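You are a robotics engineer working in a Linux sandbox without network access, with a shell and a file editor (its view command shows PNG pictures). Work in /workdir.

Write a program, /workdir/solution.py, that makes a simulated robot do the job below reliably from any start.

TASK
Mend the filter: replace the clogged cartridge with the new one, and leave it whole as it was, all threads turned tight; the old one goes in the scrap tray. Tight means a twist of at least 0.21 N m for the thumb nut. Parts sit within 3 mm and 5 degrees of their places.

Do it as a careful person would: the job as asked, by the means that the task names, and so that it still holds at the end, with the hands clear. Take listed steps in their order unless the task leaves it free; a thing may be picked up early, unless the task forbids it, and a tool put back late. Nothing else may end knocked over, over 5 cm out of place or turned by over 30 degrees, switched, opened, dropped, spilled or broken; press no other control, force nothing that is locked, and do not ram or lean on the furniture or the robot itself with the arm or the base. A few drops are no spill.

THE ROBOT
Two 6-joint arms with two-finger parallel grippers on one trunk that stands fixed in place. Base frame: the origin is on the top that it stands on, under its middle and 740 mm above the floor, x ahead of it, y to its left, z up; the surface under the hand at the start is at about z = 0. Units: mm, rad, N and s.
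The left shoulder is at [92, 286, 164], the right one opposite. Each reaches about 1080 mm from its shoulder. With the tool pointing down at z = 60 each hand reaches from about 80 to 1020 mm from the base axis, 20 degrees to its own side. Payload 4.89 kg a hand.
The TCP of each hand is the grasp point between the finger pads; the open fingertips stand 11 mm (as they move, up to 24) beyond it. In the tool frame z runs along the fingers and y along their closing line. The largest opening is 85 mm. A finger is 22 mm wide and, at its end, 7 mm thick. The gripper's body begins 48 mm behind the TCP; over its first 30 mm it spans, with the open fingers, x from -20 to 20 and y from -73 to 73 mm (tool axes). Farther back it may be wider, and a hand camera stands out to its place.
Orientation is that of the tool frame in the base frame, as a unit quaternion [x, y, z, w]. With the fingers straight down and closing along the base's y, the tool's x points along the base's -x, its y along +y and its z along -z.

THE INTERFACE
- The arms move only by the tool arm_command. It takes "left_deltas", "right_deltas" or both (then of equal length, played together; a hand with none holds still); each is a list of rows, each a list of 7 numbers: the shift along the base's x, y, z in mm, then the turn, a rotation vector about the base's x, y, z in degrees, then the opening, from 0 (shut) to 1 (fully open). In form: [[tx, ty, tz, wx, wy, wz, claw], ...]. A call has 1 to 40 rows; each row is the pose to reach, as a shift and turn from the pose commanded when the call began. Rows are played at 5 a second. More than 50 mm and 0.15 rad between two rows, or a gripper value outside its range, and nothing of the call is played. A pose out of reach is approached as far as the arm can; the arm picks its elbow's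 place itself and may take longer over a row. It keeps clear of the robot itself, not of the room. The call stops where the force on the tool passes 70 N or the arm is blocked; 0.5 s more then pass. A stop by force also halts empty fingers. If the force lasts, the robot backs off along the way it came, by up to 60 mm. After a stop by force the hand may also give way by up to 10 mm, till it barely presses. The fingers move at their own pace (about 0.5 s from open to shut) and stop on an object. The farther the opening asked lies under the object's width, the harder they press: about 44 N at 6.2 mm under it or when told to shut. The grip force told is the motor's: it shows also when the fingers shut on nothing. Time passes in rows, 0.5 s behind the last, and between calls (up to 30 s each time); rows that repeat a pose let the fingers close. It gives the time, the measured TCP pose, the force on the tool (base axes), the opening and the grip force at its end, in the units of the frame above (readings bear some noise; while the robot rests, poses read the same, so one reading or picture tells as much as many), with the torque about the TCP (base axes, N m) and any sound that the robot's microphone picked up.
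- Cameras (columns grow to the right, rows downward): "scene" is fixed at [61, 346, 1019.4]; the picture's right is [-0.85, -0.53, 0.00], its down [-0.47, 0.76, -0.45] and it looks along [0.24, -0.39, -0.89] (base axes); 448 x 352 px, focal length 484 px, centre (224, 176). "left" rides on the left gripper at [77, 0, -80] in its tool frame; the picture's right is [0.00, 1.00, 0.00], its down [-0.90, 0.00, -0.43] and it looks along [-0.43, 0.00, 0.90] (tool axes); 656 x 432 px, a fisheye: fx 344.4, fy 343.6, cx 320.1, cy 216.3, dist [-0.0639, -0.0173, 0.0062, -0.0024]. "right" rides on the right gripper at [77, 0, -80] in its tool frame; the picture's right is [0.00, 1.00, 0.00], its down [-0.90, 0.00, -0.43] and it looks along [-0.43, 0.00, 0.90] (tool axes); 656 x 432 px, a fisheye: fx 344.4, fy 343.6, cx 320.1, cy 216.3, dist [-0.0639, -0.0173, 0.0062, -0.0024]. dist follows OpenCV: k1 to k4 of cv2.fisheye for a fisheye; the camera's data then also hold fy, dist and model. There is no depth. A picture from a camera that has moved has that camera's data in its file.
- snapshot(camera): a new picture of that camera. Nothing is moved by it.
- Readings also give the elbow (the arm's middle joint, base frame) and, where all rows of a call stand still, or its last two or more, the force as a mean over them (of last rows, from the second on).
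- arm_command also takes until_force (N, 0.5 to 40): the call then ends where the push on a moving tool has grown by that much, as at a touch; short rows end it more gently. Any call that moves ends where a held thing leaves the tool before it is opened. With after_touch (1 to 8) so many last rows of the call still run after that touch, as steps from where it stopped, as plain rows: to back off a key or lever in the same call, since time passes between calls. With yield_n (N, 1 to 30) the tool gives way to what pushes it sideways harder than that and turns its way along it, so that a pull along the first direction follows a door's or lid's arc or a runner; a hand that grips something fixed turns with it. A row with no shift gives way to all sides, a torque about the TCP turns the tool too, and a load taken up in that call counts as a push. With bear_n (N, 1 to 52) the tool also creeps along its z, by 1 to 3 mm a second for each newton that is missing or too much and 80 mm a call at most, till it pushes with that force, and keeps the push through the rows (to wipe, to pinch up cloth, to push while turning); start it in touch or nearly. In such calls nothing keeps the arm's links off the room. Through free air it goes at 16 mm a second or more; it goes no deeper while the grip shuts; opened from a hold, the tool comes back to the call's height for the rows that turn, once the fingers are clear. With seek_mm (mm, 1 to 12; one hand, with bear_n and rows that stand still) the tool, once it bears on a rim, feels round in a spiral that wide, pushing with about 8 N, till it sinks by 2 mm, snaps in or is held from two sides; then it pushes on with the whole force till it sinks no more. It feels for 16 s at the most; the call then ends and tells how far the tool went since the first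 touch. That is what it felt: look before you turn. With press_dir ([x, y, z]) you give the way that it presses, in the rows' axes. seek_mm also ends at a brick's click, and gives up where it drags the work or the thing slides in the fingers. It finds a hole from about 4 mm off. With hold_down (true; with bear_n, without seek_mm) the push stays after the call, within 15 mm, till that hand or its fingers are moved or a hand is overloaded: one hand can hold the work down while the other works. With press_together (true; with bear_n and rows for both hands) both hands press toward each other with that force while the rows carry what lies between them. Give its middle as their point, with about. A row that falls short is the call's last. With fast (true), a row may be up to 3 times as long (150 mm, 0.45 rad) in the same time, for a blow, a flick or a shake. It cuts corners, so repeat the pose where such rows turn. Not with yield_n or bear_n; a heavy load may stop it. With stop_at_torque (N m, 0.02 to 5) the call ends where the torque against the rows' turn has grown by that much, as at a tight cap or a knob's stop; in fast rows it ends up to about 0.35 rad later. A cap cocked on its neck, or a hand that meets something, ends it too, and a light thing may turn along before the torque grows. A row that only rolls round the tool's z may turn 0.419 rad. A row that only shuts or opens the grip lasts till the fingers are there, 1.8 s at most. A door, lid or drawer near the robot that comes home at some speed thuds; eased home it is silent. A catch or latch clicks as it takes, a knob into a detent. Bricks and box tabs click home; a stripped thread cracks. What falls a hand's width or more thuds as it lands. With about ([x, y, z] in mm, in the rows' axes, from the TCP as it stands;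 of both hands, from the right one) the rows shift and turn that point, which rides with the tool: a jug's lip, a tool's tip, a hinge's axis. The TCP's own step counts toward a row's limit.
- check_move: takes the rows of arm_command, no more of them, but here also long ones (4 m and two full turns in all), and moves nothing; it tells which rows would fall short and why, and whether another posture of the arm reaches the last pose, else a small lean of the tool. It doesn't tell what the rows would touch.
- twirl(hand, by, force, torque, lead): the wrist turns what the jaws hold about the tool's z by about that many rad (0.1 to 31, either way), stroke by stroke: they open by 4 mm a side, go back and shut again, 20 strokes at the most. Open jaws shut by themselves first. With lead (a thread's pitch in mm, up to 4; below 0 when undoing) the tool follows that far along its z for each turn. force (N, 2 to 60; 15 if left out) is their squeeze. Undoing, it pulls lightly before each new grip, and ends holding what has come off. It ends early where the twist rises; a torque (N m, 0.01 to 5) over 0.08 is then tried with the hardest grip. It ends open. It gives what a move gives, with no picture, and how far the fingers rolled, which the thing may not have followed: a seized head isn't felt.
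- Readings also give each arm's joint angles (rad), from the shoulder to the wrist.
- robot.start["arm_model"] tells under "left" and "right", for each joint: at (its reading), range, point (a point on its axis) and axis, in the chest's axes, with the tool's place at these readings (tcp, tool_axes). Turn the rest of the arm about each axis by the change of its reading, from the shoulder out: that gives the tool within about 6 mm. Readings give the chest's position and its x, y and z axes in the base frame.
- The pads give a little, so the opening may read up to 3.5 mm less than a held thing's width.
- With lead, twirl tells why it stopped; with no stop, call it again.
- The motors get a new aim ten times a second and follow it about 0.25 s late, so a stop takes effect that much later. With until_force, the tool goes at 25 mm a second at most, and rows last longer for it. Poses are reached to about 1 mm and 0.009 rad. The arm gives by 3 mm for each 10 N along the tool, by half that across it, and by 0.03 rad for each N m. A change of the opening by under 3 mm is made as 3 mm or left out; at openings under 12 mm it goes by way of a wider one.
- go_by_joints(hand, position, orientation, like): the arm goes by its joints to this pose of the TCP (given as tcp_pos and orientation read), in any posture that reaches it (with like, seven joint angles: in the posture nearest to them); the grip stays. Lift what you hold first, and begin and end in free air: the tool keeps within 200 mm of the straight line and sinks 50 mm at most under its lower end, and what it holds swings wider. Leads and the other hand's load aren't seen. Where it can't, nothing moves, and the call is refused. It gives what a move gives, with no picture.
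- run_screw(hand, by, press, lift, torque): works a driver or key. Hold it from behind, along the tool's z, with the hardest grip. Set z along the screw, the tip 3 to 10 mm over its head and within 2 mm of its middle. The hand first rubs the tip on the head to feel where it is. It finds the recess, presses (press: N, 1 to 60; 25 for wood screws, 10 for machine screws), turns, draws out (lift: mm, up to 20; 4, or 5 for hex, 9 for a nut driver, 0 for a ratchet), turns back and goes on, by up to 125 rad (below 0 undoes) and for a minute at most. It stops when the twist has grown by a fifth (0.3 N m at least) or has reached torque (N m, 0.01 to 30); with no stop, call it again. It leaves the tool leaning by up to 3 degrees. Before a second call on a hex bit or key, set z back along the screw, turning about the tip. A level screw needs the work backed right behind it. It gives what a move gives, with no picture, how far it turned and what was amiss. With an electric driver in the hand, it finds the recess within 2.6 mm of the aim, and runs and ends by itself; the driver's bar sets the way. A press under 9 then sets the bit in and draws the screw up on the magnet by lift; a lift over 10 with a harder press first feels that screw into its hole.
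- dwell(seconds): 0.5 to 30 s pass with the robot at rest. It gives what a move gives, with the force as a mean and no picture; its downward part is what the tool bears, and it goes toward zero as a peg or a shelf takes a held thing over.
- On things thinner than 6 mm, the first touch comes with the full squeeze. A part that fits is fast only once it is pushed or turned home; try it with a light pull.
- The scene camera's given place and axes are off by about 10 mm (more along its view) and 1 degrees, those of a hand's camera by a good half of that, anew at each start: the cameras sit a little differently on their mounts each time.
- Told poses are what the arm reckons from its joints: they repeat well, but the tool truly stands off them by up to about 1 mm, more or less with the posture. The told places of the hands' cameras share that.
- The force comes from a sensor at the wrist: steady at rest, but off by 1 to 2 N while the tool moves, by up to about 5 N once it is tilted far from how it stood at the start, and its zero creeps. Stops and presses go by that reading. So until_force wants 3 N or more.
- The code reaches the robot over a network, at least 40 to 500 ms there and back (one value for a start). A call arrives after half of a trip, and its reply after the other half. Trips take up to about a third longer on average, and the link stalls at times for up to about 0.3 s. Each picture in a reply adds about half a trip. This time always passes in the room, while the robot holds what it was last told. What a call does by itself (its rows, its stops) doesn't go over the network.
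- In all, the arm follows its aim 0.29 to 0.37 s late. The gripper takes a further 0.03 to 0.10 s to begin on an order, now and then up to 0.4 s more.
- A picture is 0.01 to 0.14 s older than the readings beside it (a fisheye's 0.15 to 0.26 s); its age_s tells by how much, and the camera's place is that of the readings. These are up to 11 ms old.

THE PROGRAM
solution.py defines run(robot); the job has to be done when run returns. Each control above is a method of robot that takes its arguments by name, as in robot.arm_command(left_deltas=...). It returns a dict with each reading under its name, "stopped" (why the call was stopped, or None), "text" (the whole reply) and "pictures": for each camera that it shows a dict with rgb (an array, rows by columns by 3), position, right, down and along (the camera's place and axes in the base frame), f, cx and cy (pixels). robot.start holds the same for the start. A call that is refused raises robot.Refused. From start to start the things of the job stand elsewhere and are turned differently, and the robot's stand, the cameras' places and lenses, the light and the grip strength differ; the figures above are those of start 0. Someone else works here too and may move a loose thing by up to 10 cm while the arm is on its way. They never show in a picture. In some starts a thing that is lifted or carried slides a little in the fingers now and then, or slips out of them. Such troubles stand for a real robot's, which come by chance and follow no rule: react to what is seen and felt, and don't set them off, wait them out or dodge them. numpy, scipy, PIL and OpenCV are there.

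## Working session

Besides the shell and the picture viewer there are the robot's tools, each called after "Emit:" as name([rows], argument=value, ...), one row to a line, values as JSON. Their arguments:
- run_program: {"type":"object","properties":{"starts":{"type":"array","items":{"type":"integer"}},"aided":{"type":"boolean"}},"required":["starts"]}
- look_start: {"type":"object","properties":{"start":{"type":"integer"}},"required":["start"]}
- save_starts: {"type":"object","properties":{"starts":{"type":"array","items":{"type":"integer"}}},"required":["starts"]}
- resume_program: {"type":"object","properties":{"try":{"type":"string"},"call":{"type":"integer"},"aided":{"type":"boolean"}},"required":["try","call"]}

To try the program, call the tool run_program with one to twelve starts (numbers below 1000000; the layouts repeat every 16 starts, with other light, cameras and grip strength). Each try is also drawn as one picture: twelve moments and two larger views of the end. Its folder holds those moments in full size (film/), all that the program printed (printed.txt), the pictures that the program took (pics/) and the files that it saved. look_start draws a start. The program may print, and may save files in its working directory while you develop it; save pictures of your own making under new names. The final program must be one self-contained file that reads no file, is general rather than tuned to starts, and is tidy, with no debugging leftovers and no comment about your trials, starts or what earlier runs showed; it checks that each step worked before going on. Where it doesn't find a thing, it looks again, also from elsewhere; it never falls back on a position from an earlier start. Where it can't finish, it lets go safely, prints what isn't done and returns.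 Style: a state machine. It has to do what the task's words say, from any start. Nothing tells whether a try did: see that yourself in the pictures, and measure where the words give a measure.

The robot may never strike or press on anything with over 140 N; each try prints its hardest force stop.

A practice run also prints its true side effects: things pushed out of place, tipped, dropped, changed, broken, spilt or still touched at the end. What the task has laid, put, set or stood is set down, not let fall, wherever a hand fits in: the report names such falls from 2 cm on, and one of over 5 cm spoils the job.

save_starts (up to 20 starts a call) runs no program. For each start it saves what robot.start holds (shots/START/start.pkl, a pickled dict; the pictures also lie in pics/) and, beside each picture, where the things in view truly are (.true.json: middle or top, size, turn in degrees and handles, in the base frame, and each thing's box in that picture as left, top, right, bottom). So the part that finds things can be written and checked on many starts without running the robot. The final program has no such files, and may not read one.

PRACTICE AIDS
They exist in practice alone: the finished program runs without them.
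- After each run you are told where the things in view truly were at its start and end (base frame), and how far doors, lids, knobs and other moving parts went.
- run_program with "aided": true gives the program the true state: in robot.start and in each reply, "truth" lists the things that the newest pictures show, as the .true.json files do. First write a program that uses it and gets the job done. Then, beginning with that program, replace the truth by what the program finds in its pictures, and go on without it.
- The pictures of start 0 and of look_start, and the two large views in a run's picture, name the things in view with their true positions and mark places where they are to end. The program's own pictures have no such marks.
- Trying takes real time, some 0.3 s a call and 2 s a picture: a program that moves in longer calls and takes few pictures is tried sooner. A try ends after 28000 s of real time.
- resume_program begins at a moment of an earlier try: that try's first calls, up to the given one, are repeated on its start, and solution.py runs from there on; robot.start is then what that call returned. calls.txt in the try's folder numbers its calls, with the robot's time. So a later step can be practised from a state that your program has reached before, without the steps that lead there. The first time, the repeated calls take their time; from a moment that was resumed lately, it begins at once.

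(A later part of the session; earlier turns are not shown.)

```bash
cd /workdir && grep -v '^   call' runs/017_start2/log.txt | awk '/INJECT/{p=1} p' | cut -c1-210 | head -150
```

```text
   INJECT left thumb nut Pose(place=array([432.5, 351. , 156.6]), yaw=np.float64(-16.87889863938488), pitch=-115, gap=85.0)
RECOVER left thumb nut/TABLE t=139.6 call=52 aim=[432.5 351.  156.6] yaw=-17 pitch=-115 place=[310.1 156.7 185. ] tip=0.0 turn=45
SEARCH left thumb nut/TABLE t=144.2 call=54 aim=[432.5 351.  368.3] yaw=-17 pitch=-115 place=[310.1 156.7 185. ] tip=0.0 turn=45
   spot#57 left thumb nut True [440.9 354.    0. ] tip 0.0 turn 45 TRUE [440.0, 354.0] z0.0 tilt 180 yaw -132.0
LOCATE left thumb nut/TABLE t=148.4 call=57 aim=[432.5 351.  368.3] yaw=10 pitch=0 place=[440.9 354.    0. ] tip=0.0 turn=45
   fit#61 nut [440.8 353.7   0. ] h 45 d=[-0.1 -0.4  0. ] lean 0.0 q 0.67 tint 0.99 TRUE [440.0, 354.0] z0.0 tilt 180 yaw -132.0
   fit#61 nut [441.  353.7  -0.4] h 45 d=[ 0.2  0.1 -0.4] lean 0.3 q 0.67 tint 0.99 TRUE [440.0, 354.0] z0.0 tilt 180 yaw -132.0
NEXT_STEP left thumb nut/TABLE t=158.0 call=61 aim=[439.4 352.5  97. ] yaw=45 pitch=10 place=[440.8 353.7   0. ] tip=0.0 turn=45
LOCATE right thumb nut/TABLE t=160.6 call=62 aim=[439.4 352.5 239.9] yaw=45 pitch=10 place=[310.   32.7 185. ] tip=0.0 turn=45
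   fit#65 nut [309.5  32.9 185. ] h 45 d=[-0.5  0.2  0. ] lean 0.0 q 0.59 tint 0.99 TRUE [310.0, 33.0] z184.0 tilt 0 yaw -90.0
   fit#65 nut [309.5  33.  185.2] h 45 d=[-0.1  0.   0.2] lean 0.4 q 0.59 tint 0.99 TRUE [310.0, 33.0] z184.0 tilt 0 yaw -90.0
GRIP right thumb nut/TABLE t=163.5 call=65 aim=[310.   32.7 280.5] yaw=45 pitch=0 place=[309.5  32.9 185. ] tip=0.0 turn=45
   fit#67 nut [309.8  32.9 185. ] h 45 d=[-0.2  0.2  0. ] lean 0.0 q 0.68 tint 0.89 TRUE [310.0, 33.0] z184.0 tilt 0 yaw -90.0
UNSCREW right thumb nut/TABLE t=167.3 call=67 aim=[310.   32.7 210.5] yaw=45 pitch=0 place=[310.   32.7 185. ] tip=0.0 turn=45
CARRY right thumb nut/TABLE t=242.8 call=88 aim=[310.   32.7 219.4] yaw=125 pitch=0 place=[310.   32.7 185. ] tip=0.0 turn=45
   fit#92 nut [256.6 -51.7 213.5] h 0 d=[ 0.2  0.  -0.1] lean 0.0 q 0.60 tint 0.97 TRUE [257.0, -51.0] z213.0 tilt 0 yaw -67.0
   fit#92 nut [256.6 -51.7 213.5] h 0 d=[ 0.2  0.  -0.1] lean 0.0 q 0.62 tint 0.97 TRUE [257.0, -51.0] z213.0 tilt 0 yaw -67.0
   bare 1.00
   landing (array([256., -52.,   0.]), np.float64(0.0)) regrip False -> PUT_DOWN
PUT_DOWN right thumb nut/TABLE t=248.9 call=92 aim=[256.  -52.  239.5] yaw=0 pitch=0 place=[310.   32.7 185. ] tip=0.0 turn=45
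   fit#95 nut [256.2 -52.1   0.5] h 0 d=[0.1 0.1 0.2] lean 0.1 q 0.69 tint 0.91 TRUE [256.0, -52.0] z0.0 tilt 0 yaw -67.0
   fit#95 nut [256.3 -52.1   0.5] h 0 d=[0.2 0.1 0.2] lean 0.0 q 0.69 tint 0.91 TRUE [256.0, -52.0] z0.0 tilt 0 yaw -67.0
LOCATE right thumb nut/TABLE t=261.1 call=96 aim=[256.  -52.   25.8] yaw=0 pitch=0 place=[256. -52.   0.] tip=0.0 turn=0
   fit#99 nut [256.4 -52.2   0. ] h -0 d=[ 0.4 -0.2  0. ] lean 0.0 q 0.78 tint 0.98 TRUE [256.0, -52.0] z0.0 tilt 0 yaw -67.0
   fit#99 nut [256.7 -52.2  -0.5] h 0 d=[ 0.3  0.  -0.5] lean 0.4 q 0.79 tint 0.98 TRUE [256.0, -52.0] z0.0 tilt 0 yaw -67.0
NEXT_STEP right thumb nut/TABLE t=263.2 call=99 aim=[256.  -52.   95.2] yaw=0 pitch=0 place=[256.4 -52.2   0. ] tip=0.0 turn=0
LOCATE yoke/TABLE t=265.8 call=100 aim=[256.  -52.  238.4] yaw=0 pitch=0 place=[310.1  94.7 173. ] tip=0.0 turn=-0
   fit#103 yoke [310.   95.4 173. ] h 0 d=[-0.   0.7  0. ] lean 0.0 q 0.83 tint 0.98 TRUE [310.0, 95.0] z173.0 tilt 0 yaw -90.0
   fit#103 yoke [310.   95.6 173.4] h 0 d=[0.  0.1 0.4] lean 0.4 q 0.82 tint 0.98 TRUE [310.0, 95.0] z173.0 tilt 0 yaw -90.0
GRIP yoke/TABLE t=269.4 call=103 aim=[310.1  94.7 268. ] yaw=-90 pitch=0 place=[310.   95.4 173. ] tip=0.0 turn=0
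   fit#106 yoke [310.   95.4 173. ] h 0 d=[-0.  -0.1  0. ] lean 0.0 q 0.70 tint 0.93 TRUE [310.0, 95.0] z173.0 tilt 0 yaw -90.0
CARRY yoke/TABLE t=276.0 call=107 aim=[310.   95.4 198. ] yaw=-90 pitch=0 place=[310.   95.4 173. ] tip=0.0 turn=0
   fit#111 yoke [372.5 260.8 213.7] h 105 d=[ 0.6  0.2 -0.6] lean 0.3 q 0.74 tint 0.37 TRUE [372.0, 261.0] z213.0 tilt 0 yaw 15.0
   fit#111 yoke [372.5 260.8 213.3] h 105 d=[ 0.6  0.2 -1. ] lean 0.0 q 0.70 tint 0.37 TRUE [372.0, 261.0] z213.0 tilt 0 yaw 15.0
   bare 1.00
   landing (array([372., 260.,   0.]), np.float64(105.0)) regrip False -> PUT_DOWN
PUT_DOWN yoke/TABLE t=281.7 call=111 aim=[372. 260. 239.] yaw=15 pitch=0 place=[310.   95.4 173. ] tip=0.0 turn=0
   fit#114 yoke [372.7 260.6  -0.2] h 105 d=[ 0.6  0.3 -0.7] lean 0.4 q 0.72 tint 0.33 TRUE [373.0, 260.0] z0.0 tilt 0 yaw 15.0
   fit#114 yoke [372.6 260.5   0.1] h 105 d=[ 0.5  0.2 -0.4] lean 0.0 q 0.70 tint 0.33 TRUE [373.0, 260.0] z0.0 tilt 0 yaw 15.0
LOCATE yoke/TABLE t=293.9 call=115 aim=[372.  260.   25.5] yaw=15 pitch=0 place=[372. 260.   0.] tip=0.0 turn=105
   fit#118 yoke [372.8 260.5   0. ] h 105 d=[0.8 0.5 0. ] lean 0.0 q 0.86 tint 0.65 TRUE [373.0, 260.0] z0.0 tilt 0 yaw 15.0
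   fit#118 yoke [373.  260.6  -0.6] h 105 d=[ 0.2  0.  -0.6] lean 0.4 q 0.88 tint 0.65 TRUE [373.0, 260.0] z0.0 tilt 0 yaw 15.0
NEXT_STEP yoke/TABLE t=295.9 call=118 aim=[372. 260.  95.] yaw=15 pitch=0 place=[372.8 260.5   0. ] tip=0.0 turn=105
LOCATE bell/TABLE t=298.6 call=119 aim=[372.  260.  238.4] yaw=15 pitch=0 place=[310.1  94.7  24. ] tip=0.0 turn=45
   fit#122 bell [309.5  94.6  24. ] h 60 d=[-0.6 -0.1  0. ] lean 0.0 q 0.64 tint 0.74 TRUE [310.0, 95.0] z24.0 tilt 0 yaw -90.0
   fit#122 bell [309.4  94.7  24.3] h 60 d=[-0.1  0.1  0.3] lean 0.1 q 0.64 tint 0.74 TRUE [310.0, 95.0] z24.0 tilt 0 yaw -90.0
GRIP bell/TABLE t=301.1 call=122 aim=[310.1  94.7 248. ] yaw=60 pitch=0 place=[309.5  94.6  24. ] tip=0.0 turn=60
   fit#125 bell [310.   94.7  24. ] h 60 d=[0.5 0.1 0. ] lean 0.0 q 0.47 tint 0.69 TRUE [310.0, 95.0] z24.0 tilt 0 yaw -90.0
   INJECT bell Pose(place=array([568.8, 342.7, 111.1]), yaw=np.float64(-142.57009786890478), pitch=-62, gap=85.0)
RECOVER bell/TABLE t=335.0 call=133 aim=[568.8 342.7 111.1] yaw=-143 pitch=-62 place=[309.5  94.6  24. ] tip=0.0 turn=60
SEARCH bell/TABLE t=338.8 call=135 aim=[568.8 342.7 235.2] yaw=-143 pitch=-62 place=[309.5  94.6  24. ] tip=0.0 turn=60
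   spot#139 bell True [614.1 369.8   0. ] tip 90 turn 218 TRUE [640.0, 391.0] z-12.0 tilt 90 yaw 128.0
LOCATE bell/TABLE t=345.5 call=139 aim=[568.8 342.7 320. ] yaw=6 pitch=0 place=[614.1 369.8   0. ] tip=90 turn=218
   fit#143 90 [613.4 369.5   0. ] h -142 d=[-0.7 -0.3  0. ] lean 0.0 q 0.53 tint 0.52 TRUE [640.0, 391.0] z-12.0 tilt 90 yaw 128.0
   fit#143 90 [612.7 369.1   1.2] h -142 d=[-0.7 -0.5  1.2] lean 0.3 q 0.65 tint 0.51 TRUE [640.0, 391.0] z-12.0 tilt 90 yaw 128.0
GRIP bell/TABLE t=354.5 call=143 aim=[613.3 369.1 110.6] yaw=38 pitch=30 place=[613.4 369.5   0. ] tip=90 turn=218
   fit#146 90 [613.4 369.9   0. ] h -142 d=[-0.   0.4  0. ] lean 0.0 q 0.37 tint 0.49 TRUE [640.0, 391.0] z-12.0 tilt 90 yaw 128.0
CARRY bell/TABLE t=361.1 call=147 aim=[612.6 368.9  40.6] yaw=38 pitch=30 place=[613.4 369.5   0. ] tip=90 turn=218
   fit#152 bell [131.6  77.4 220. ] h 105 d=[-0.3  1.4 -0.3] lean 0.6 q 0.57 tint 0.74 TRUE [132.0, 76.0] z220.0 tilt 1 yaw -53.0
   fit#152 bell [131.9  76.1 220.4] h 105 d=[ 0.1 -0.   0.1] lean 0.0 q 0.50 tint 0.74 TRUE [132.0, 76.0] z220.0 tilt 1 yaw -53.0
   bare 1.00
   landing (array([132.,  76.,   0.]), np.float64(105.0)) regrip True -> PUT_DOWN
PUT_DOWN bell/TABLE t=371.7 call=152 aim=[132.5  74.2 329.4] yaw=-75 pitch=-60 place=[613.4 369.5   0. ] tip=0 turn=218
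   fit#155 bell [131.3  77.6  -0.2] h 105 d=[-0.3  1.5 -0.3] lean 0.8 q 0.57 tint 0.77 TRUE [131.0, 76.0] z0.0 tilt 0 yaw -53.0
   fit#155 bell [131.7  76.    0.1] h 105 d=[ 0. -0.  0.] lean 0.0 q 0.50 tint 0.77 TRUE [131.0, 76.0] z0.0 tilt 0 yaw -53.0
LOCATE bell/TABLE t=384.0 call=156 aim=[132.5  74.2 109.2] yaw=-75 pitch=-60 place=[132.  76.   0.] tip=0 turn=105
   fit#161 bell [131.5  75.7   0. ] h 90 d=[-0.5 -0.3  0. ] lean 0.0 q 0.68 tint 0.71 TRUE [131.0, 76.0] z0.0 tilt 0 yaw -53.0
   fit#161 bell [131.5  75.9   0.5] h 90 d=[0.  0.1 0.5] lean 0.3 q 0.69 tint 0.71 TRUE [131.0, 76.0] z0.0 tilt 0 yaw -53.0
NEXT_STEP bell/TABLE t=393.9 call=161 aim=[132.  76. 224.] yaw=90 pitch=0 place=[131.5  75.7   0. ] tip=0.0 turn=90
LOCATE screen/TABLE t=395.6 call=162 aim=[132.   76.  238.4] yaw=90 pitch=0 place=[310.1  94.7  24. ] tip=0.0 turn=45
   fit#166 screen [309.8  94.9  24. ] h 60 d=[-0.3  0.2  0. ] lean 0.0 q 0.65 tint 0.99 TRUE [310.0, 95.0] z24.0 tilt 0 yaw -90.0
   fit#166 screen [309.9  95.9  24.1] h 60 d=[0.2 0.9 0.1] lean 0.5 q 0.67 tint 0.99 TRUE [310.0, 95.0] z24.0 tilt 0 yaw -90.0
GRIP screen/TABLE t=398.9 call=166 aim=[310.1  94.7 228. ] yaw=60 pitch=0 place=[309.8  94.9  24. ] tip=0.0 turn=60
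   fit#169 screen [309.8  94.9  24. ] h 60 d=[ 0.  -0.1  0. ] lean 0.0 q 0.58 tint 0.86 TRUE [310.0, 95.0] z24.0 tilt 0 yaw -90.0
   INJECT failed
CARRY screen/TABLE t=408.4 call=171 aim=[309.8  94.9 348. ] yaw=60 pitch=0 place=[309.8  94.9  24. ] tip=0.0 turn=60
   fit#174 screen [571.6 360.8 214.7] h -30 d=[-0.2  0.6  1.2] lean 0.1 q 0.59 tint 0.68 TRUE [571.0, 361.0] z214.0 tilt 0 yaw 180.0
   fit#174 screen [571.4 360.8 214.5] h -30 d=[-0.4  0.6  1. ] lean 0.0 q 0.58 tint 0.65 TRUE [571.0, 361.0] z214.0 tilt 0 yaw 180.0
   bare 1.00
   landing (array([572., 360.,   0.]), np.float64(-30.0)) regrip False -> PUT_DOWN
PUT_DOWN screen/TABLE t=412.5 call=174 aim=[572. 360. 348.] yaw=-30 pitch=0 place=[309.8  94.9  24. ] tip=0.0 turn=60
   fit#177 screen [574.5 359.5  -3.3] h -30 d=[ 2.1 -0.8 -3.1] lean 1.0 q 0.44 tint 0.55 TRUE [572.0, 361.0] z0.0 tilt 0 yaw 180.0
   fit#177 screen [571.9 360.9   1.1] h -30 d=[-0.5  0.6  1.3] lean 0.0 q 0.56 tint 0.62 TRUE [572.0, 361.0] z0.0 tilt 0 yaw 180.0
LOCATE screen/TABLE t=425.0 call=178 aim=[572.  360.  133.8] yaw=-30 pitch=0 place=[572. 360.   0.] tip=0.0 turn=-30
   fit#181 screen [572.4 360.9   0. ] h -30 d=[0.4 0.9 0. ] lean 0.0 q 0.61 tint 1.00 TRUE [572.0, 361.0] z0.0 tilt 0 yaw 180.0
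   fit#181 screen [571.8 360.9   1. ] h -30 d=[-0.6 -0.   1. ] lean 0.2 q 0.61 tint 1.00 TRUE [572.0, 361.0] z0.0 tilt 0 yaw 180.0
NEXT_STEP screen/TABLE t=427.0 call=181 aim=[572.  360.  204.3] yaw=-30 pitch=0 place=[572.4 360.9   0. ] tip=0.0 turn=-30
LOCATE end cap/TABLE t=428.8 call=182 aim=[572.  360.  238.4] yaw=-30 pitch=0 place=[310.1  94.7 104. ] tip=0.0 turn=45
   fit#186 cap [310.2  95.  104. ] h 60 d=[0.1 0.3 0. ] lean 0.0 q 0.63 tint 0.96 TRUE [310.0, 95.0] z104.0 tilt 0 yaw -90.0
   fit#186 cap [309.9  94.8 104.9] h 60 d=[-0.3 -0.3  0.9] lean 0.8 q 0.66 tint 0.96 TRUE [310.0, 95.0] z104.0 tilt 0 yaw -90.0
GRIP end cap/TABLE t=434.7 call=186 aim=[310.1  94.7 206. ] yaw=60 pitch=0 place=[310.2  95.  104. ] tip=0.0 turn=60
   fit#189 cap [309.9  95.1 104. ] h 60 d=[-0.3  0.1  0. ] lean 0.0 q 0.49 tint 0.86 TRUE [310.0, 95.0] z104.0 tilt 0 yaw -90.0
   INJECT failed
CARRY end cap/TABLE t=443.5 call=191 aim=[310.2  95.  245. ] yaw=60 pitch=0 place=[310.2  95.  104. ] tip=0.0 turn=60
   fit#194 cap [ 208.1 -134.8  213.7] h -105 d=[0.4 1.  1.1] lean 1.0 q 0.54 tint 0.65 TRUE [208.0, -135.0] z213.0 tilt 0 yaw 105.0
   fit#194 cap [ 208.1 -134.7  213.5] h -105 d=[0.4 1.1 0.9] lean 0.0 q 0.55 tint 0.65 TRUE [208.0, -135.0] z213.0 tilt 0 yaw 105.0
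   bare 1.00
   landing (array([ 208., -136.,    0.]), np.float64(-105.0)) regrip False -> PUT_DOWN
PUT_DOWN end cap/TABLE t=450.9 call=194 aim=[ 208. -136.  245.] yaw=-105 pitch=0 place=[310.2  95.  104. ] tip=0.0 turn=60
   fit#197 cap [ 208.6 -135.5    1. ] h -105 d=[0.3 0.8 0.9] lean 0.6 q 0.65 tint 0.60 TRUE [209.0, -136.0] z0.0 tilt 0 yaw 105.0
   fit#197 cap [ 208.7 -135.4    0.9] h -105 d=[0.4 0.9 0.8] lean 0.0 q 0.64 tint 0.60 TRUE [209.0, -136.0] z0.0 tilt 0 yaw 105.0
LOCATE end cap/TABLE t=463.1 call=198 aim=[ 208.  -136.    32.1] yaw=-105 pitch=0 place=[ 208. -136.    0.] tip=0.0 turn=-105
   fit#201 cap [ 208.4 -135.9    0. ] h -105 d=[0.4 0.1 0. ] lean 0.0 q 0.75 tint 0.96 TRUE [209.0, -136.0] z0.0 tilt 0 yaw 105.0
   fit#201 cap [ 208.4 -135.8    0.3] h -105 d=[-0.   0.1  0.3] lean 0.6 q 0.76 tint 0.96 TRUE [209.0, -136.0] z0.0 tilt 0 yaw 105.0
NEXT_STEP end cap/TABLE t=465.1 call=201 aim=[ 208.  -136.   102.1] yaw=-105 pitch=0 place=[ 208.4 -135.9    0. ] tip=0.0 turn=-105
LOCATE clogged cartridge/TRAY t=467.8 call=202 aim=[ 208.  -136.   238.4] yaw=-105 pitch=0 place=[310.1  94.7  24. ] tip=0.0 turn=45
   fit#206 clogged [310.6  94.8  24. ] h 45 d=[0.6 0.  0. ] lean 0.0 q 0.52 tint 0.86 TRUE [310.0, 95.0] z24.0 tilt 0 yaw -90.0
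   fit#206 clogged [310.9  94.9  22.8] h 45 d=[ 0.3  0.2 -1.2] lean 0.3 q 0.55 tint 0.86 TRUE [310.0, 95.0] z24.0 tilt 0 yaw -90.0
GRIP clogged cartridge/TRAY t=476.6 call=206 aim=[310.1  94.7 172. ] yaw=45 pitch=0 place=[310.6  94.8  24. ] tip=0.0 turn=45
   fit#209 clogged [310.5  94.7  24. ] h 45 d=[-0.1 -0.1  0. ] lean 0.0 q 0.41 tint 0.31 TRUE [310.0, 95.0] z24.0 tilt 0 yaw -90.0
   INJECT clogged cartridge Pose(place=array([105.5, -86.2,  84.6]), yaw=np.float64(-3.7974266472579785), pitch=-62, gap=85.0)
RECOVER clogged cartridge/TRAY t=505.6 call=217 aim=[105.5 -86.2  84.6] yaw=-4 pitch=-62 place=[310.6  94.8  24. ] tip=0.0 turn=45
SEARCH clogged cartridge/TRAY t=509.6 call=219 aim=[105.5 -86.2 235.2] yaw=-4 pitch=-62 place=[310.6  94.8  24. ] tip=0.0 turn=45
   spot#223 clogged cartridge True [ 93.3 -90.2   0. ] tip 90 turn -5 TRUE [93.0, -90.0] z-10.0 tilt 90 yaw -95.0
LOCATE clogged cartridge/TRAY t=514.5 call=223 aim=[105.5 -86.2 320. ] yaw=-70 pitch=0 place=[ 93.3 -90.2   0. ] tip=90 turn=-5
   fit#227 90 [ 92.3 -90.2   0. ] h -5 d=[-1. -0.  0.] lean 0.0 q 0.48 tint 0.84 TRUE [93.0, -90.0] z-10.0 tilt 90 yaw -95.0
   fit#227 90 [ 92.3 -90.4  -0.4] h -5 d=[ 0.1 -0.2 -0.4] lean 0.5 q 0.53 tint 0.84 TRUE [93.0, -90.0] z-10.0 tilt 90 yaw -95.0
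GRIP clogged cartridge/TRAY t=526.6 call=227 aim=[ 96.4 -90.5 104.5] yaw=-185 pitch=20 place=[ 92.3 -90.2   0. ] tip=90 turn=-5
   fit#230 90 [ 92.1 -90.3   0. ] h -5 d=[-0.2 -0.1  0. ] lean 0.0 q 0.51 tint 0.65 TRUE [93.0, -90.0] z-10.0 tilt 90 yaw -95.0
CARRY clogged cartridge/TRAY t=533.1 call=231 aim=[ 95.4 -90.5  34.5] yaw=-185 pitch=20 place=[ 92.3 -90.2   0. ] tip=90 turn=-5
   check: left hand would fall short: row 3, 4, 5, 6, 7, 8, 9, 10, 11 (row 3: the arm would meet the other arm; short by 7.0 mm and 0.262 rad; another posture of the arm 
   check: left hand would fall short: row 3, 4, 5, 6, 7, 8, 9, 10, 11 (row 3: the arm would meet the other arm; short by 12.0 mm and 0.332 rad; no clear posture reaches t
   check: left hand would fall short: row 3, 4, 5, 6, 7, 8, 9, 10 (row 3: the arm would meet the other arm; short by 7.0 mm and 0.367 rad; another posture of the arm reac
   check: left hand would fall short: row 3, 4, 5, 6, 7, 8, 9, 10, 11 (row 3: the arm would meet the other arm; short by 16.0 mm and 0.384 rad; no clear posture reaches t
   check: left hand would fall short: row 3, 4, 5, 6, 7, 8, 9, 10 (row 3: the arm would meet the other arm; short by 18.0 mm and 0.436 rad; no clear posture reaches the l
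   check: left hand would fall short: row 3, 4, 5, 6, 7, 8, 9, 10, 11 (row 3: the arm would meet the other arm; short by 23.0 mm and 0.436 rad; no clear posture reaches t
   check: left hand would fall short: row 4, 5, 6, 7, 8, 9, 10 (row 4: the arm would meet the other arm; short by 48.0 mm and 0.401 rad; no clear posture reaches the last
   check: left hand would fall short: row 7, 8, 9, 10, 11 (row 7: the arm would meet the other arm; short by 14.0 mm and 0.506 rad; another posture of the arm reaches the
   check: left hand would fall short: row 6, 7, 8, 9, 10, 11 (row 6: the arm would meet the robot's body; short by 7.0 mm and 0.175 rad; another posture of the arm reache
   check: left hand would fall short: row 7, 8, 9, 10, 11 (row 7: the arm would meet the other arm; short by 26.0 mm and 0.401 rad; no clear posture reaches the last pose
   check: left hand would fall short: row 8, 9, 10, 11, 12 (row 8: the arm would meet the robot's body; short by 9.0 mm and 0.489 rad; no clear posture reaches the last p
   check: left hand would fall short: row 5, 6, 7, 8, 9, 10 (row 5: the arm would meet the other arm; short by 4.0 mm and 0.07 rad; another posture of the arm reaches the
   check: left hand would fall short: row 6, 7, 8, 9, 10, 11 (row 6: the arm would meet the robot's body; short by 16.0 mm and 0.349 rad; no clear posture reaches the las
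   check: left hand would fall short: row 6, 7, 8, 9, 10, 11 (row 6: the arm would meet the robot's body; short by 22.0 mm and 0.367 rad; another posture of the arm reach
   fit#249 90 [ 331.6 -247.3  213.9] h 165 d=[-0.5  0.3  0.3] lean 1.1 q 0.70 tint 0.61 TRUE [332.0, -247.0] z203.0 tilt 90 yaw 75.0
   fit#249 90 [ 332.9 -247.7  213. ] h 165 d=[ 0.8 -0.1 -0.6] lean 0.0 q 0.79 tint 0.61 TRUE [332.0, -247.0] z203.0 tilt 90 yaw 75.0
   bare 1.00
   landing (array([ 332., -248.,    0.]), np.float64(165.0)) regrip False -> PUT_DOWN
PUT_DOWN clogged cartridge/TRAY t=548.7 call=249 aim=[ 329.  -247.2  248.5] yaw=-15 pitch=20 place=[ 92.3 -90.2   0. ] tip=90 turn=-5
   fit#252 90 [ 331.6 -247.8    0.1] h 165 d=[-0.7  0.4  0.2] lean 1.7 q 0.62 tint 0.60 TRUE [332.0, -248.0] z-11.0 tilt 90 yaw 75.0
   fit#252 90 [ 332.8 -248.2   -0.3] h 165 d=[ 0.5  0.  -0.2] lean 0.0 q 0.56 tint 0.62 TRUE [332.0, -248.0] z-11.0 tilt 90 yaw 75.0
LOCATE clogged cartridge/TRAY t=561.0 call=253 aim=[ 329.  -247.2   34.4] yaw=-15 pitch=20 place=[ 332. -248.    0.] tip=90 turn=165
   fit#258 90 [ 333.2 -251.1    0. ] h 166 d=[ 1.2 -3.1  0. ] lean 0.0 q 0.08 tint 0.83 TRUE [330.0, -256.0] z-10.0 tilt 90 yaw 75.0
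   fit#258 90 [ 333.2 -251.4    0. ] h 166 d=[ 0.  -0.3  0. ] lean 0.1 q 0.08 tint 0.84 TRUE [330.0, -256.0] z-10.0 tilt 90 yaw 75.0
SEARCH clogged cartridge/TRAY t=572.0 call=258 aim=[ 327.6 -246.8  103.9] yaw=-15 pitch=30 place=[ 332. -248.    0.] tip=90 turn=165
   spot#262 clogged cartridge True [ 330.4 -256.2    0. ] tip 90 turn 166 TRUE [330.0, -256.0] z-10.0 tilt 90 yaw 75.0
LOCATE clogged cartridge/TRAY t=577.0 call=262 aim=[ 327.6 -246.8  320. ] yaw=-57 pitch=0 place=[ 330.4 -256.2    0. ] tip=90 turn=166
   check: left hand would fall short: row 6, 7, 8, 9 (row 6: the arm would meet the other arm; short by 10.0 mm and 0.367 rad; no clear posture reaches the last pose from
   check: left hand would fall short: row 8, 9 (row 8: the arm would meet the other arm; short by 11.0 mm and 0.0 rad; no clear posture reaches the last pose from here; i
   fit#268 90 [ 330.3 -256.5    0. ] h 165 d=[-0.  -0.2  0. ] lean 0.0 q 0.49 tint 0.84 TRUE [330.0, -256.0] z-10.0 tilt 90 yaw 75.0
```

```bash
cd /workdir && grep -v '^   call' runs/017_start2/log.txt | awk '/fit#268/{p=1} p' | awk '/check:/{c++; last=$0; next} {if(c){print "   checks", c, substr(last,1,120); c=0}; print}' | cut -c1-170 | head -70
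```

```text
   fit#268 90 [ 330.3 -256.5    0. ] h 165 d=[-0.  -0.2  0. ] lean 0.0 q 0.49 tint 0.84 TRUE [330.0, -256.0] z-10.0 tilt 90 yaw 75.0
   fit#268 90 [ 330.8 -256.6   -1. ] h 165 d=[ 0.4 -0.1 -1. ] lean 0.1 q 0.57 tint 0.84 TRUE [330.0, -256.0] z-10.0 tilt 90 yaw 75.0
GRIP clogged cartridge/TRAY t=586.3 call=268 aim=[ 328.9 -255.9  104.9] yaw=-14 pitch=10 place=[ 330.3 -256.5    0. ] tip=90 turn=165
   fit#271 90 [ 330.5 -256.4    0. ] h 165 d=[0.2 0.1 0. ] lean 0.0 q 0.42 tint 0.70 TRUE [330.0, -256.0] z-10.0 tilt 90 yaw 75.0
CARRY clogged cartridge/TRAY t=592.9 call=272 aim=[ 328.8 -256.1   34.9] yaw=-15 pitch=10 place=[ 330.3 -256.5    0. ] tip=90 turn=165
   checks 8    check: left hand would fall short: row 3, 4, 5, 6, 7, 8 (row 3: the arm would meet the other arm; short by 89.0 mm an
   fit#284 90 [ 303.1 -239.3  213.4] h 165 d=[-0.7  0.5 -0.2] lean 2.9 q 0.57 tint 0.71 TRUE [304.0, -240.0] z203.0 tilt 90 yaw 74.0
   fit#284 90 [ 305.3 -240.1  211.6] h 165 d=[ 1.5 -0.3 -2. ] lean 0.0 q 0.57 tint 0.69 TRUE [304.0, -240.0] z203.0 tilt 90 yaw 74.0
   bare 1.00
   landing (array([ 304., -240.,    0.]), np.float64(165.0)) regrip False -> PUT_DOWN
PUT_DOWN clogged cartridge/TRAY t=598.4 call=284 aim=[ 302.5 -239.6  248.9] yaw=-15 pitch=10 place=[ 330.3 -256.5    0. ] tip=90 turn=165
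   fit#287 90 [ 303.1 -239.9    0.1] h 165 d=[-0.9  0.5  1.9] lean 2.7 q 0.52 tint 0.71 TRUE [304.0, -240.0] z-10.0 tilt 90 yaw 75.0
   fit#287 90 [ 304.9 -240.7   -1.6] h 165 d=[ 0.9 -0.3  0.2] lean 0.0 q 0.48 tint 0.66 TRUE [304.0, -240.0] z-10.0 tilt 90 yaw 75.0
LOCATE clogged cartridge/TRAY t=610.8 call=288 aim=[ 302.1 -239.5   35.4] yaw=-15 pitch=10 place=[ 304. -240.    0.] tip=90 turn=165
   checks 1    check: left hand would fall short: row 7 (row 7: the arm would meet the other arm; short by 39.0 mm and 0.0 rad; no c
   fit#294 90 [ 304.  -238.8    0. ] h 165 d=[0.  1.2 0. ] lean 0.0 q 0.10 tint 0.88 TRUE [306.0, -232.0] z-10.0 tilt 90 yaw 75.0
   fit#294 90 [ 303.8 -238.6   -0.8] h 165 d=[-0.3  0.3 -0.8] lean 0.7 q 0.11 tint 0.88 TRUE [306.0, -232.0] z-10.0 tilt 90 yaw 75.0
SEARCH clogged cartridge/TRAY t=621.8 call=294 aim=[ 301.  -239.2  104.5] yaw=-15 pitch=20 place=[ 304. -240.    0.] tip=90 turn=165
   spot#298 clogged cartridge True [ 306.3 -232.1    0. ] tip 90 turn 165 TRUE [306.0, -232.0] z-10.0 tilt 90 yaw 75.0
LOCATE clogged cartridge/TRAY t=626.8 call=298 aim=[ 301.  -239.2  320. ] yaw=-59 pitch=0 place=[ 306.3 -232.1    0. ] tip=90 turn=165
   checks 3    check: left hand would fall short: row 8, 9 (row 8: the arm would meet the other arm; short by 8.0 mm and 0.0 rad; no
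   fit#305 90 [ 306.4 -231.6    0. ] h 164 d=[0.1 0.5 0. ] lean 0.0 q 0.46 tint 0.88 TRUE [306.0, -232.0] z-10.0 tilt 90 yaw 75.0
   fit#305 90 [ 306.7 -232.2   -1.3] h 164 d=[ 0.4 -0.6 -1.3] lean 0.2 q 0.58 tint 0.88 TRUE [306.0, -232.0] z-10.0 tilt 90 yaw 75.0
GRIP clogged cartridge/TRAY t=636.1 call=305 aim=[ 307.1 -232.3  105. ] yaw=-15 pitch=-5 place=[ 306.4 -231.6    0. ] tip=90 turn=164
   fit#308 90 [ 306.7 -231.9    0. ] h 164 d=[ 0.4 -0.2  0. ] lean 0.0 q 0.41 tint 0.75 TRUE [306.0, -232.0] z-10.0 tilt 90 yaw 75.0
CARRY clogged cartridge/TRAY t=642.9 call=309 aim=[ 307.1 -231.9   35. ] yaw=-16 pitch=-5 place=[ 306.4 -231.6    0. ] tip=90 turn=164
   checks 8    check: left hand would fall short: row 3, 4, 5, 6, 7, 8 (row 3: the arm would meet the other arm; short by 76.0 mm an
   fit#321 90 [ 302.2 -239.4  213. ] h 165 d=[-1.2  0.5 -1. ] lean 4.4 q 0.52 tint 0.78 TRUE [303.0, -239.0] z203.0 tilt 90 yaw 75.0
   bare 1.00
   landing (array([ 304., -240.,    0.]), np.float64(165.0)) regrip False -> PUT_DOWN
PUT_DOWN clogged cartridge/TRAY t=648.4 call=321 aim=[ 304.8 -240.2  249. ] yaw=-15 pitch=-5 place=[ 306.4 -231.6    0. ] tip=90 turn=164
   fit#324 90 [ 301.5 -239.3    0.9] h 165 d=[-2.9  0.8 -0.9] lean 3.8 q 0.49 tint 0.69 TRUE [302.0, -239.0] z-9.0 tilt 90 yaw 75.0
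LOCATE clogged cartridge/TRAY t=660.6 call=325 aim=[ 302.2 -239.5   36.7] yaw=-15 pitch=-1 place=[ 304. -240.    0.] tip=90 turn=165
   checks 3    check: left hand would fall short: row 12, 13 (row 12: the arm would meet the other arm; short by 24.0 mm and 0.0 rad
   fit#332 90 [ 301.7 -240.5    0. ] h 165 d=[-2.3 -0.5  0. ] lean 0.0 q 0.46 tint 0.82 TRUE [302.0, -241.0] z-11.0 tilt 90 yaw 75.0
   fit#332 90 [ 301.7 -240.8   -0.9] h 165 d=[ 0.  -0.3 -0.9] lean 0.6 q 0.55 tint 0.81 TRUE [302.0, -241.0] z-11.0 tilt 90 yaw 75.0
GRIP clogged cartridge/TRAY t=663.9 call=332 aim=[ 304.8 -240.2  105.6] yaw=-15 pitch=-5 place=[ 301.7 -240.5    0. ] tip=90 turn=165
   fit#335 90 [ 302.1 -240.2    0. ] h 165 d=[0.4 0.2 0. ] lean 0.0 q 0.40 tint 0.74 TRUE [302.0, -241.0] z-11.0 tilt 90 yaw 75.0
CARRY clogged cartridge/TRAY t=670.7 call=336 aim=[ 302.4 -240.7   35. ] yaw=-15 pitch=-5 place=[ 301.7 -240.5    0. ] tip=90 turn=165
   checks 8    check: left hand would fall short: row 3, 4, 5, 6, 7, 8 (row 3: the arm would meet the other arm; short by 80.0 mm an
   fit#348 90 [ 304.8 -239.7  211.3] h 165 d=[ 0.6 -0.1 -2.9] lean 1.1 q 0.59 tint 0.71 TRUE [304.0, -239.0] z203.0 tilt 90 yaw 75.0
   fit#348 90 [ 304.7 -239.5  213.3] h 165 d=[ 0.5  0.1 -0.9] lean 0.0 q 0.58 tint 0.71 TRUE [304.0, -239.0] z203.0 tilt 90 yaw 75.0
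   bare 1.00
   landing (array([ 304., -240.,    0.]), np.float64(165.0)) regrip False -> PUT_DOWN
PUT_DOWN clogged cartridge/TRAY t=676.1 call=348 aim=[ 304.8 -240.2  249. ] yaw=-15 pitch=-5 place=[ 301.7 -240.5    0. ] tip=90 turn=165
   fit#351 90 [ 304.7 -240.    -3.1] h 165 d=[ 0.5 -0.  -2.7] lean 1.1 q 0.49 tint 0.70 TRUE [304.0, -240.0] z-12.0 tilt 90 yaw 75.0
   fit#351 90 [ 305.1 -240.2   -3.5] h 165 d=[ 0.9 -0.2 -3.2] lean 0.0 q 0.47 tint 0.70 TRUE [304.0, -240.0] z-12.0 tilt 90 yaw 75.0
LOCATE clogged cartridge/TRAY t=688.4 call=352 aim=[ 304.8 -240.2   34.7] yaw=-15 pitch=-5 place=[ 304. -240.    0.] tip=90 turn=165
   checks 3    check: left hand would fall short: row 10, 11, 12, 13 (row 10: the arm would meet the other arm; short by 1.0 mm and 
   fit#358 90 [ 304.6 -240.2    0. ] h 165 d=[ 0.6 -0.2  0. ] lean 0.0 q 0.54 tint 0.86 TRUE [304.0, -240.0] z-11.0 tilt 90 yaw 75.0
   fit#358 90 [ 304.8 -240.1   -0.8] h 165 d=[ 0.2  0.1 -0.8] lean 0.3 q 0.59 tint 0.85 TRUE [304.0, -240.0] z-11.0 tilt 90 yaw 75.0
GRIP clogged cartridge/TRAY t=690.6 call=358 aim=[ 304.8 -240.2  105.2] yaw=-15 pitch=-5 place=[ 304.6 -240.2    0. ] tip=90 turn=165
   fit#361 90 [ 304.7 -240.2    0. ] h 165 d=[0.1 0.  0. ] lean 0.0 q 0.35 tint 0.75 TRUE [304.0, -240.0] z-11.0 tilt 90 yaw 75.0
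CARRY clogged cartridge/TRAY t=697.1 call=362 aim=[ 305.3 -240.4   35. ] yaw=-15 pitch=-5 place=[ 304.6 -240.2    0. ] tip=90 turn=165
   checks 8    check: left hand would fall short: row 3, 4, 5, 6, 7, 8 (row 3: the arm would meet the other arm; short by 78.0 mm an
   fit#374 90 [ 303.9 -239.5  211.8] h 165 d=[-0.6  0.2 -1.9] lean 4.2 q 0.50 tint 0.73 TRUE [304.0, -239.0] z202.0 tilt 90 yaw 75.0
   bare 1.00
   landing (array([ 304., -240.,    0.]), np.float64(165.0)) regrip False -> PUT_DOWN
PUT_DOWN clogged cartridge/TRAY t=702.7 call=374 aim=[ 304.8 -240.2  249. ] yaw=-15 pitch=-5 place=[ 304.6 -240.2    0. ] tip=90 turn=165
   fit#377 90 [ 304.2 -239.8    1. ] h 165 d=[-0.6  0.2  0. ] lean 0.2 q 0.43 tint 0.74 TRUE [303.0, -239.0] z-12.0 tilt 94 yaw 79.0
   fit#377 90 [ 304.2 -239.7    1.4] h 165 d=[-0.5  0.2  0.4] lean 0.0 q 0.44 tint 0.74 TRUE [303.0, -239.0] z-12.0 tilt 94 yaw 79.0
LOCATE clogged cartridge/TRAY t=714.9 call=378 aim=[ 302.3 -239.6   37.9] yaw=-15 pitch=-1 place=[ 304. -240.    0.] tip=90 turn=165
   checks 3    check: left hand would fall short: row 12, 13 (row 12: the arm would meet the other arm; short by 26.0 mm and 0.0 rad
   fit#385 90 [ 303.6 -241.     0. ] h 164 d=[-0.4 -1.   0. ] lean 0.0 q 0.51 tint 0.81 TRUE [304.0, -240.0] z-11.0 tilt 90 yaw 75.0
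   fit#385 90 [ 304.  -240.9   -1. ] h 164 d=[ 0.4  0.2 -1. ] lean 0.1 q 0.59 tint 0.82 TRUE [304.0, -240.0] z-11.0 tilt 90 yaw 75.0
GRIP clogged cartridge/TRAY t=718.3 call=385 aim=[ 304.8 -240.2  104.4] yaw=-15 pitch=-5 place=[ 303.6 -241.     0. ] tip=90 turn=164
   fit#388 90 [ 303.8 -240.4    0. ] h 164 d=[0.1 0.7 0. ] lean 0.0 q 0.43 tint 0.71 TRUE [304.0, -240.0] z-11.0 tilt 90 yaw 75.0
CARRY clogged cartridge/TRAY t=724.9 call=389 aim=[ 304.4 -241.2   35. ] yaw=-16 pitch=-5 place=[ 303.6 -241.     0. ] tip=90 turn=164
   checks 8    check: left hand would fall short: row 3, 4, 5, 6, 7, 8 (row 3: the arm would meet the other arm; short by 79.0 mm an
   fit#401 90 [ 303.1 -239.5  211.9] h 165 d=[-0.9  0.2 -2.2] lean 4.1 q 0.48 tint 0.73 TRUE [304.0, -239.0] z202.0 tilt 90 yaw 75.0
```

```bash
cd /workdir && grep -v '^   call' runs/017_start7/log.txt | awk '/INJECT/{p=1} p' | awk '/check:/{c++; last=$0; next} {if(c){print "   checks", c, substr(last,1,120); c=0}; print}' | grep -E 'INJECT|spot|checks|TROUBLE' | cut -c1-170 | head -40
```

```text
   INJECT left thumb nut Pose(place=array([423.3, 324. , 156.6]), yaw=np.float64(-27.609829985036562), pitch=-115, gap=85.0)
   spot#57 left thumb nut True [418.5 327.7   0. ] tip 0.0 turn 45 TRUE [418.0, 327.0] z0.0 tilt 180 yaw -140.0
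   spot#131 bell True [310.6  95.2  24. ] tip 0.0 turn 60 TRUE [311.0, 95.0] z24.0 tilt 0 yaw -86.0
   checks 3    check: left hand would fall short: row 7, 8 (row 7: the arm would meet the other arm; short by 77.0 mm and 0.0 rad; n
   INJECT screen Pose(place=array([  13.9, -164. ,   95.2]), yaw=np.float64(48.584917779324144), pitch=-62, gap=85.0)
   checks 7    check: left hand would fall short: row 1, 2, 3, 4, 5 (row 1: the arm would meet the other arm; short by 4.0 mm and 0.
   spot#181 screen False [309.9  95.2  24. ] tip 0.0 turn 60 
   spot#184 screen False [309.9  95.2  24. ] tip 0.0 turn 60 
   spot#187 screen False [309.9  95.2  24. ] tip 0.0 turn 60 
   spot#190 screen True [ 363.8 -115.5    0. ] tip 90 turn 86 
   spot#199 screen False [ 363.8 -115.5    0. ] tip 90 turn 86 
   spot#202 screen True [ 324.  -100.7    0. ] tip 90 turn 175 
   spot#210 screen True [ 340.3 -373.8    0. ] tip 0.0 turn 175 
   spot#213 screen True [ 368.7 -115.3    0. ] tip 90 turn 85 
   TROUBLE the screen is nowhere to be seen
   spot#227 screen True [ 235.3 -395.8    0. ] tip 90 turn 86 
   spot#230 screen True [ 363.9 -133.4    0. ] tip 90 turn 86 
   spot#239 screen True [ 365.1 -162.8    0. ] tip 90 turn 266 
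   spot#248 screen True [ 332.7 -449.5    0. ] tip 0.0 turn 266 
   spot#251 screen True [ 371.2 -117.3    0. ] tip 90 turn 355 
   spot#259 screen True [ 365.9 -114.2    0. ] tip 90 turn 446 
   spot#267 screen True [ 361.8 -133.6    0. ] tip 90 turn 446 
   spot#276 screen False [ 361.8 -133.6    0. ] tip 90 turn 446 
   spot#279 screen False [ 361.8 -133.6    0. ] tip 90 turn 446 
   spot#282 screen False [ 361.8 -133.6    0. ] tip 90 turn 446 
   spot#285 screen True [ 364.  -115.3    0. ] tip 90 turn 446 
   spot#294 screen True [491.3 118.4   0. ] tip 90 turn 541 
   spot#297 screen False [491.3 118.4   0. ] tip 90 turn 541 
   spot#300 screen True [ 323.6 -114.3    0. ] tip 90 turn 535 
   spot#308 screen True [ 364.7 -162.4    0. ] tip 90 turn 625 
   TROUBLE the screen is nowhere to be seen
   spot#322 screen True [ 325.3 -115.1    0. ] tip 90 turn 536 
   spot#330 screen False [ 325.3 -115.1    0. ] tip 90 turn 536 
   spot#333 screen True [ 364.8 -168.1    0. ] tip 90 turn 626 
   spot#342 screen True [ 248.6 -359.8    0. ] tip 0.0 turn 626 
   spot#345 screen True [ 324.4 -112.5    0. ] tip 90 turn 536 
   spot#353 screen True [ 326.6 -115.1    0. ] tip 90 turn 446 
   spot#361 screen True [ 358.  -184.5    0. ] tip 90 turn 626 
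   spot#369 screen True [203.4 -12.8   0. ] tip 0.0 turn 626 
   spot#377 screen False [203.4 -12.8   0. ] tip 0.0 turn 626 
```

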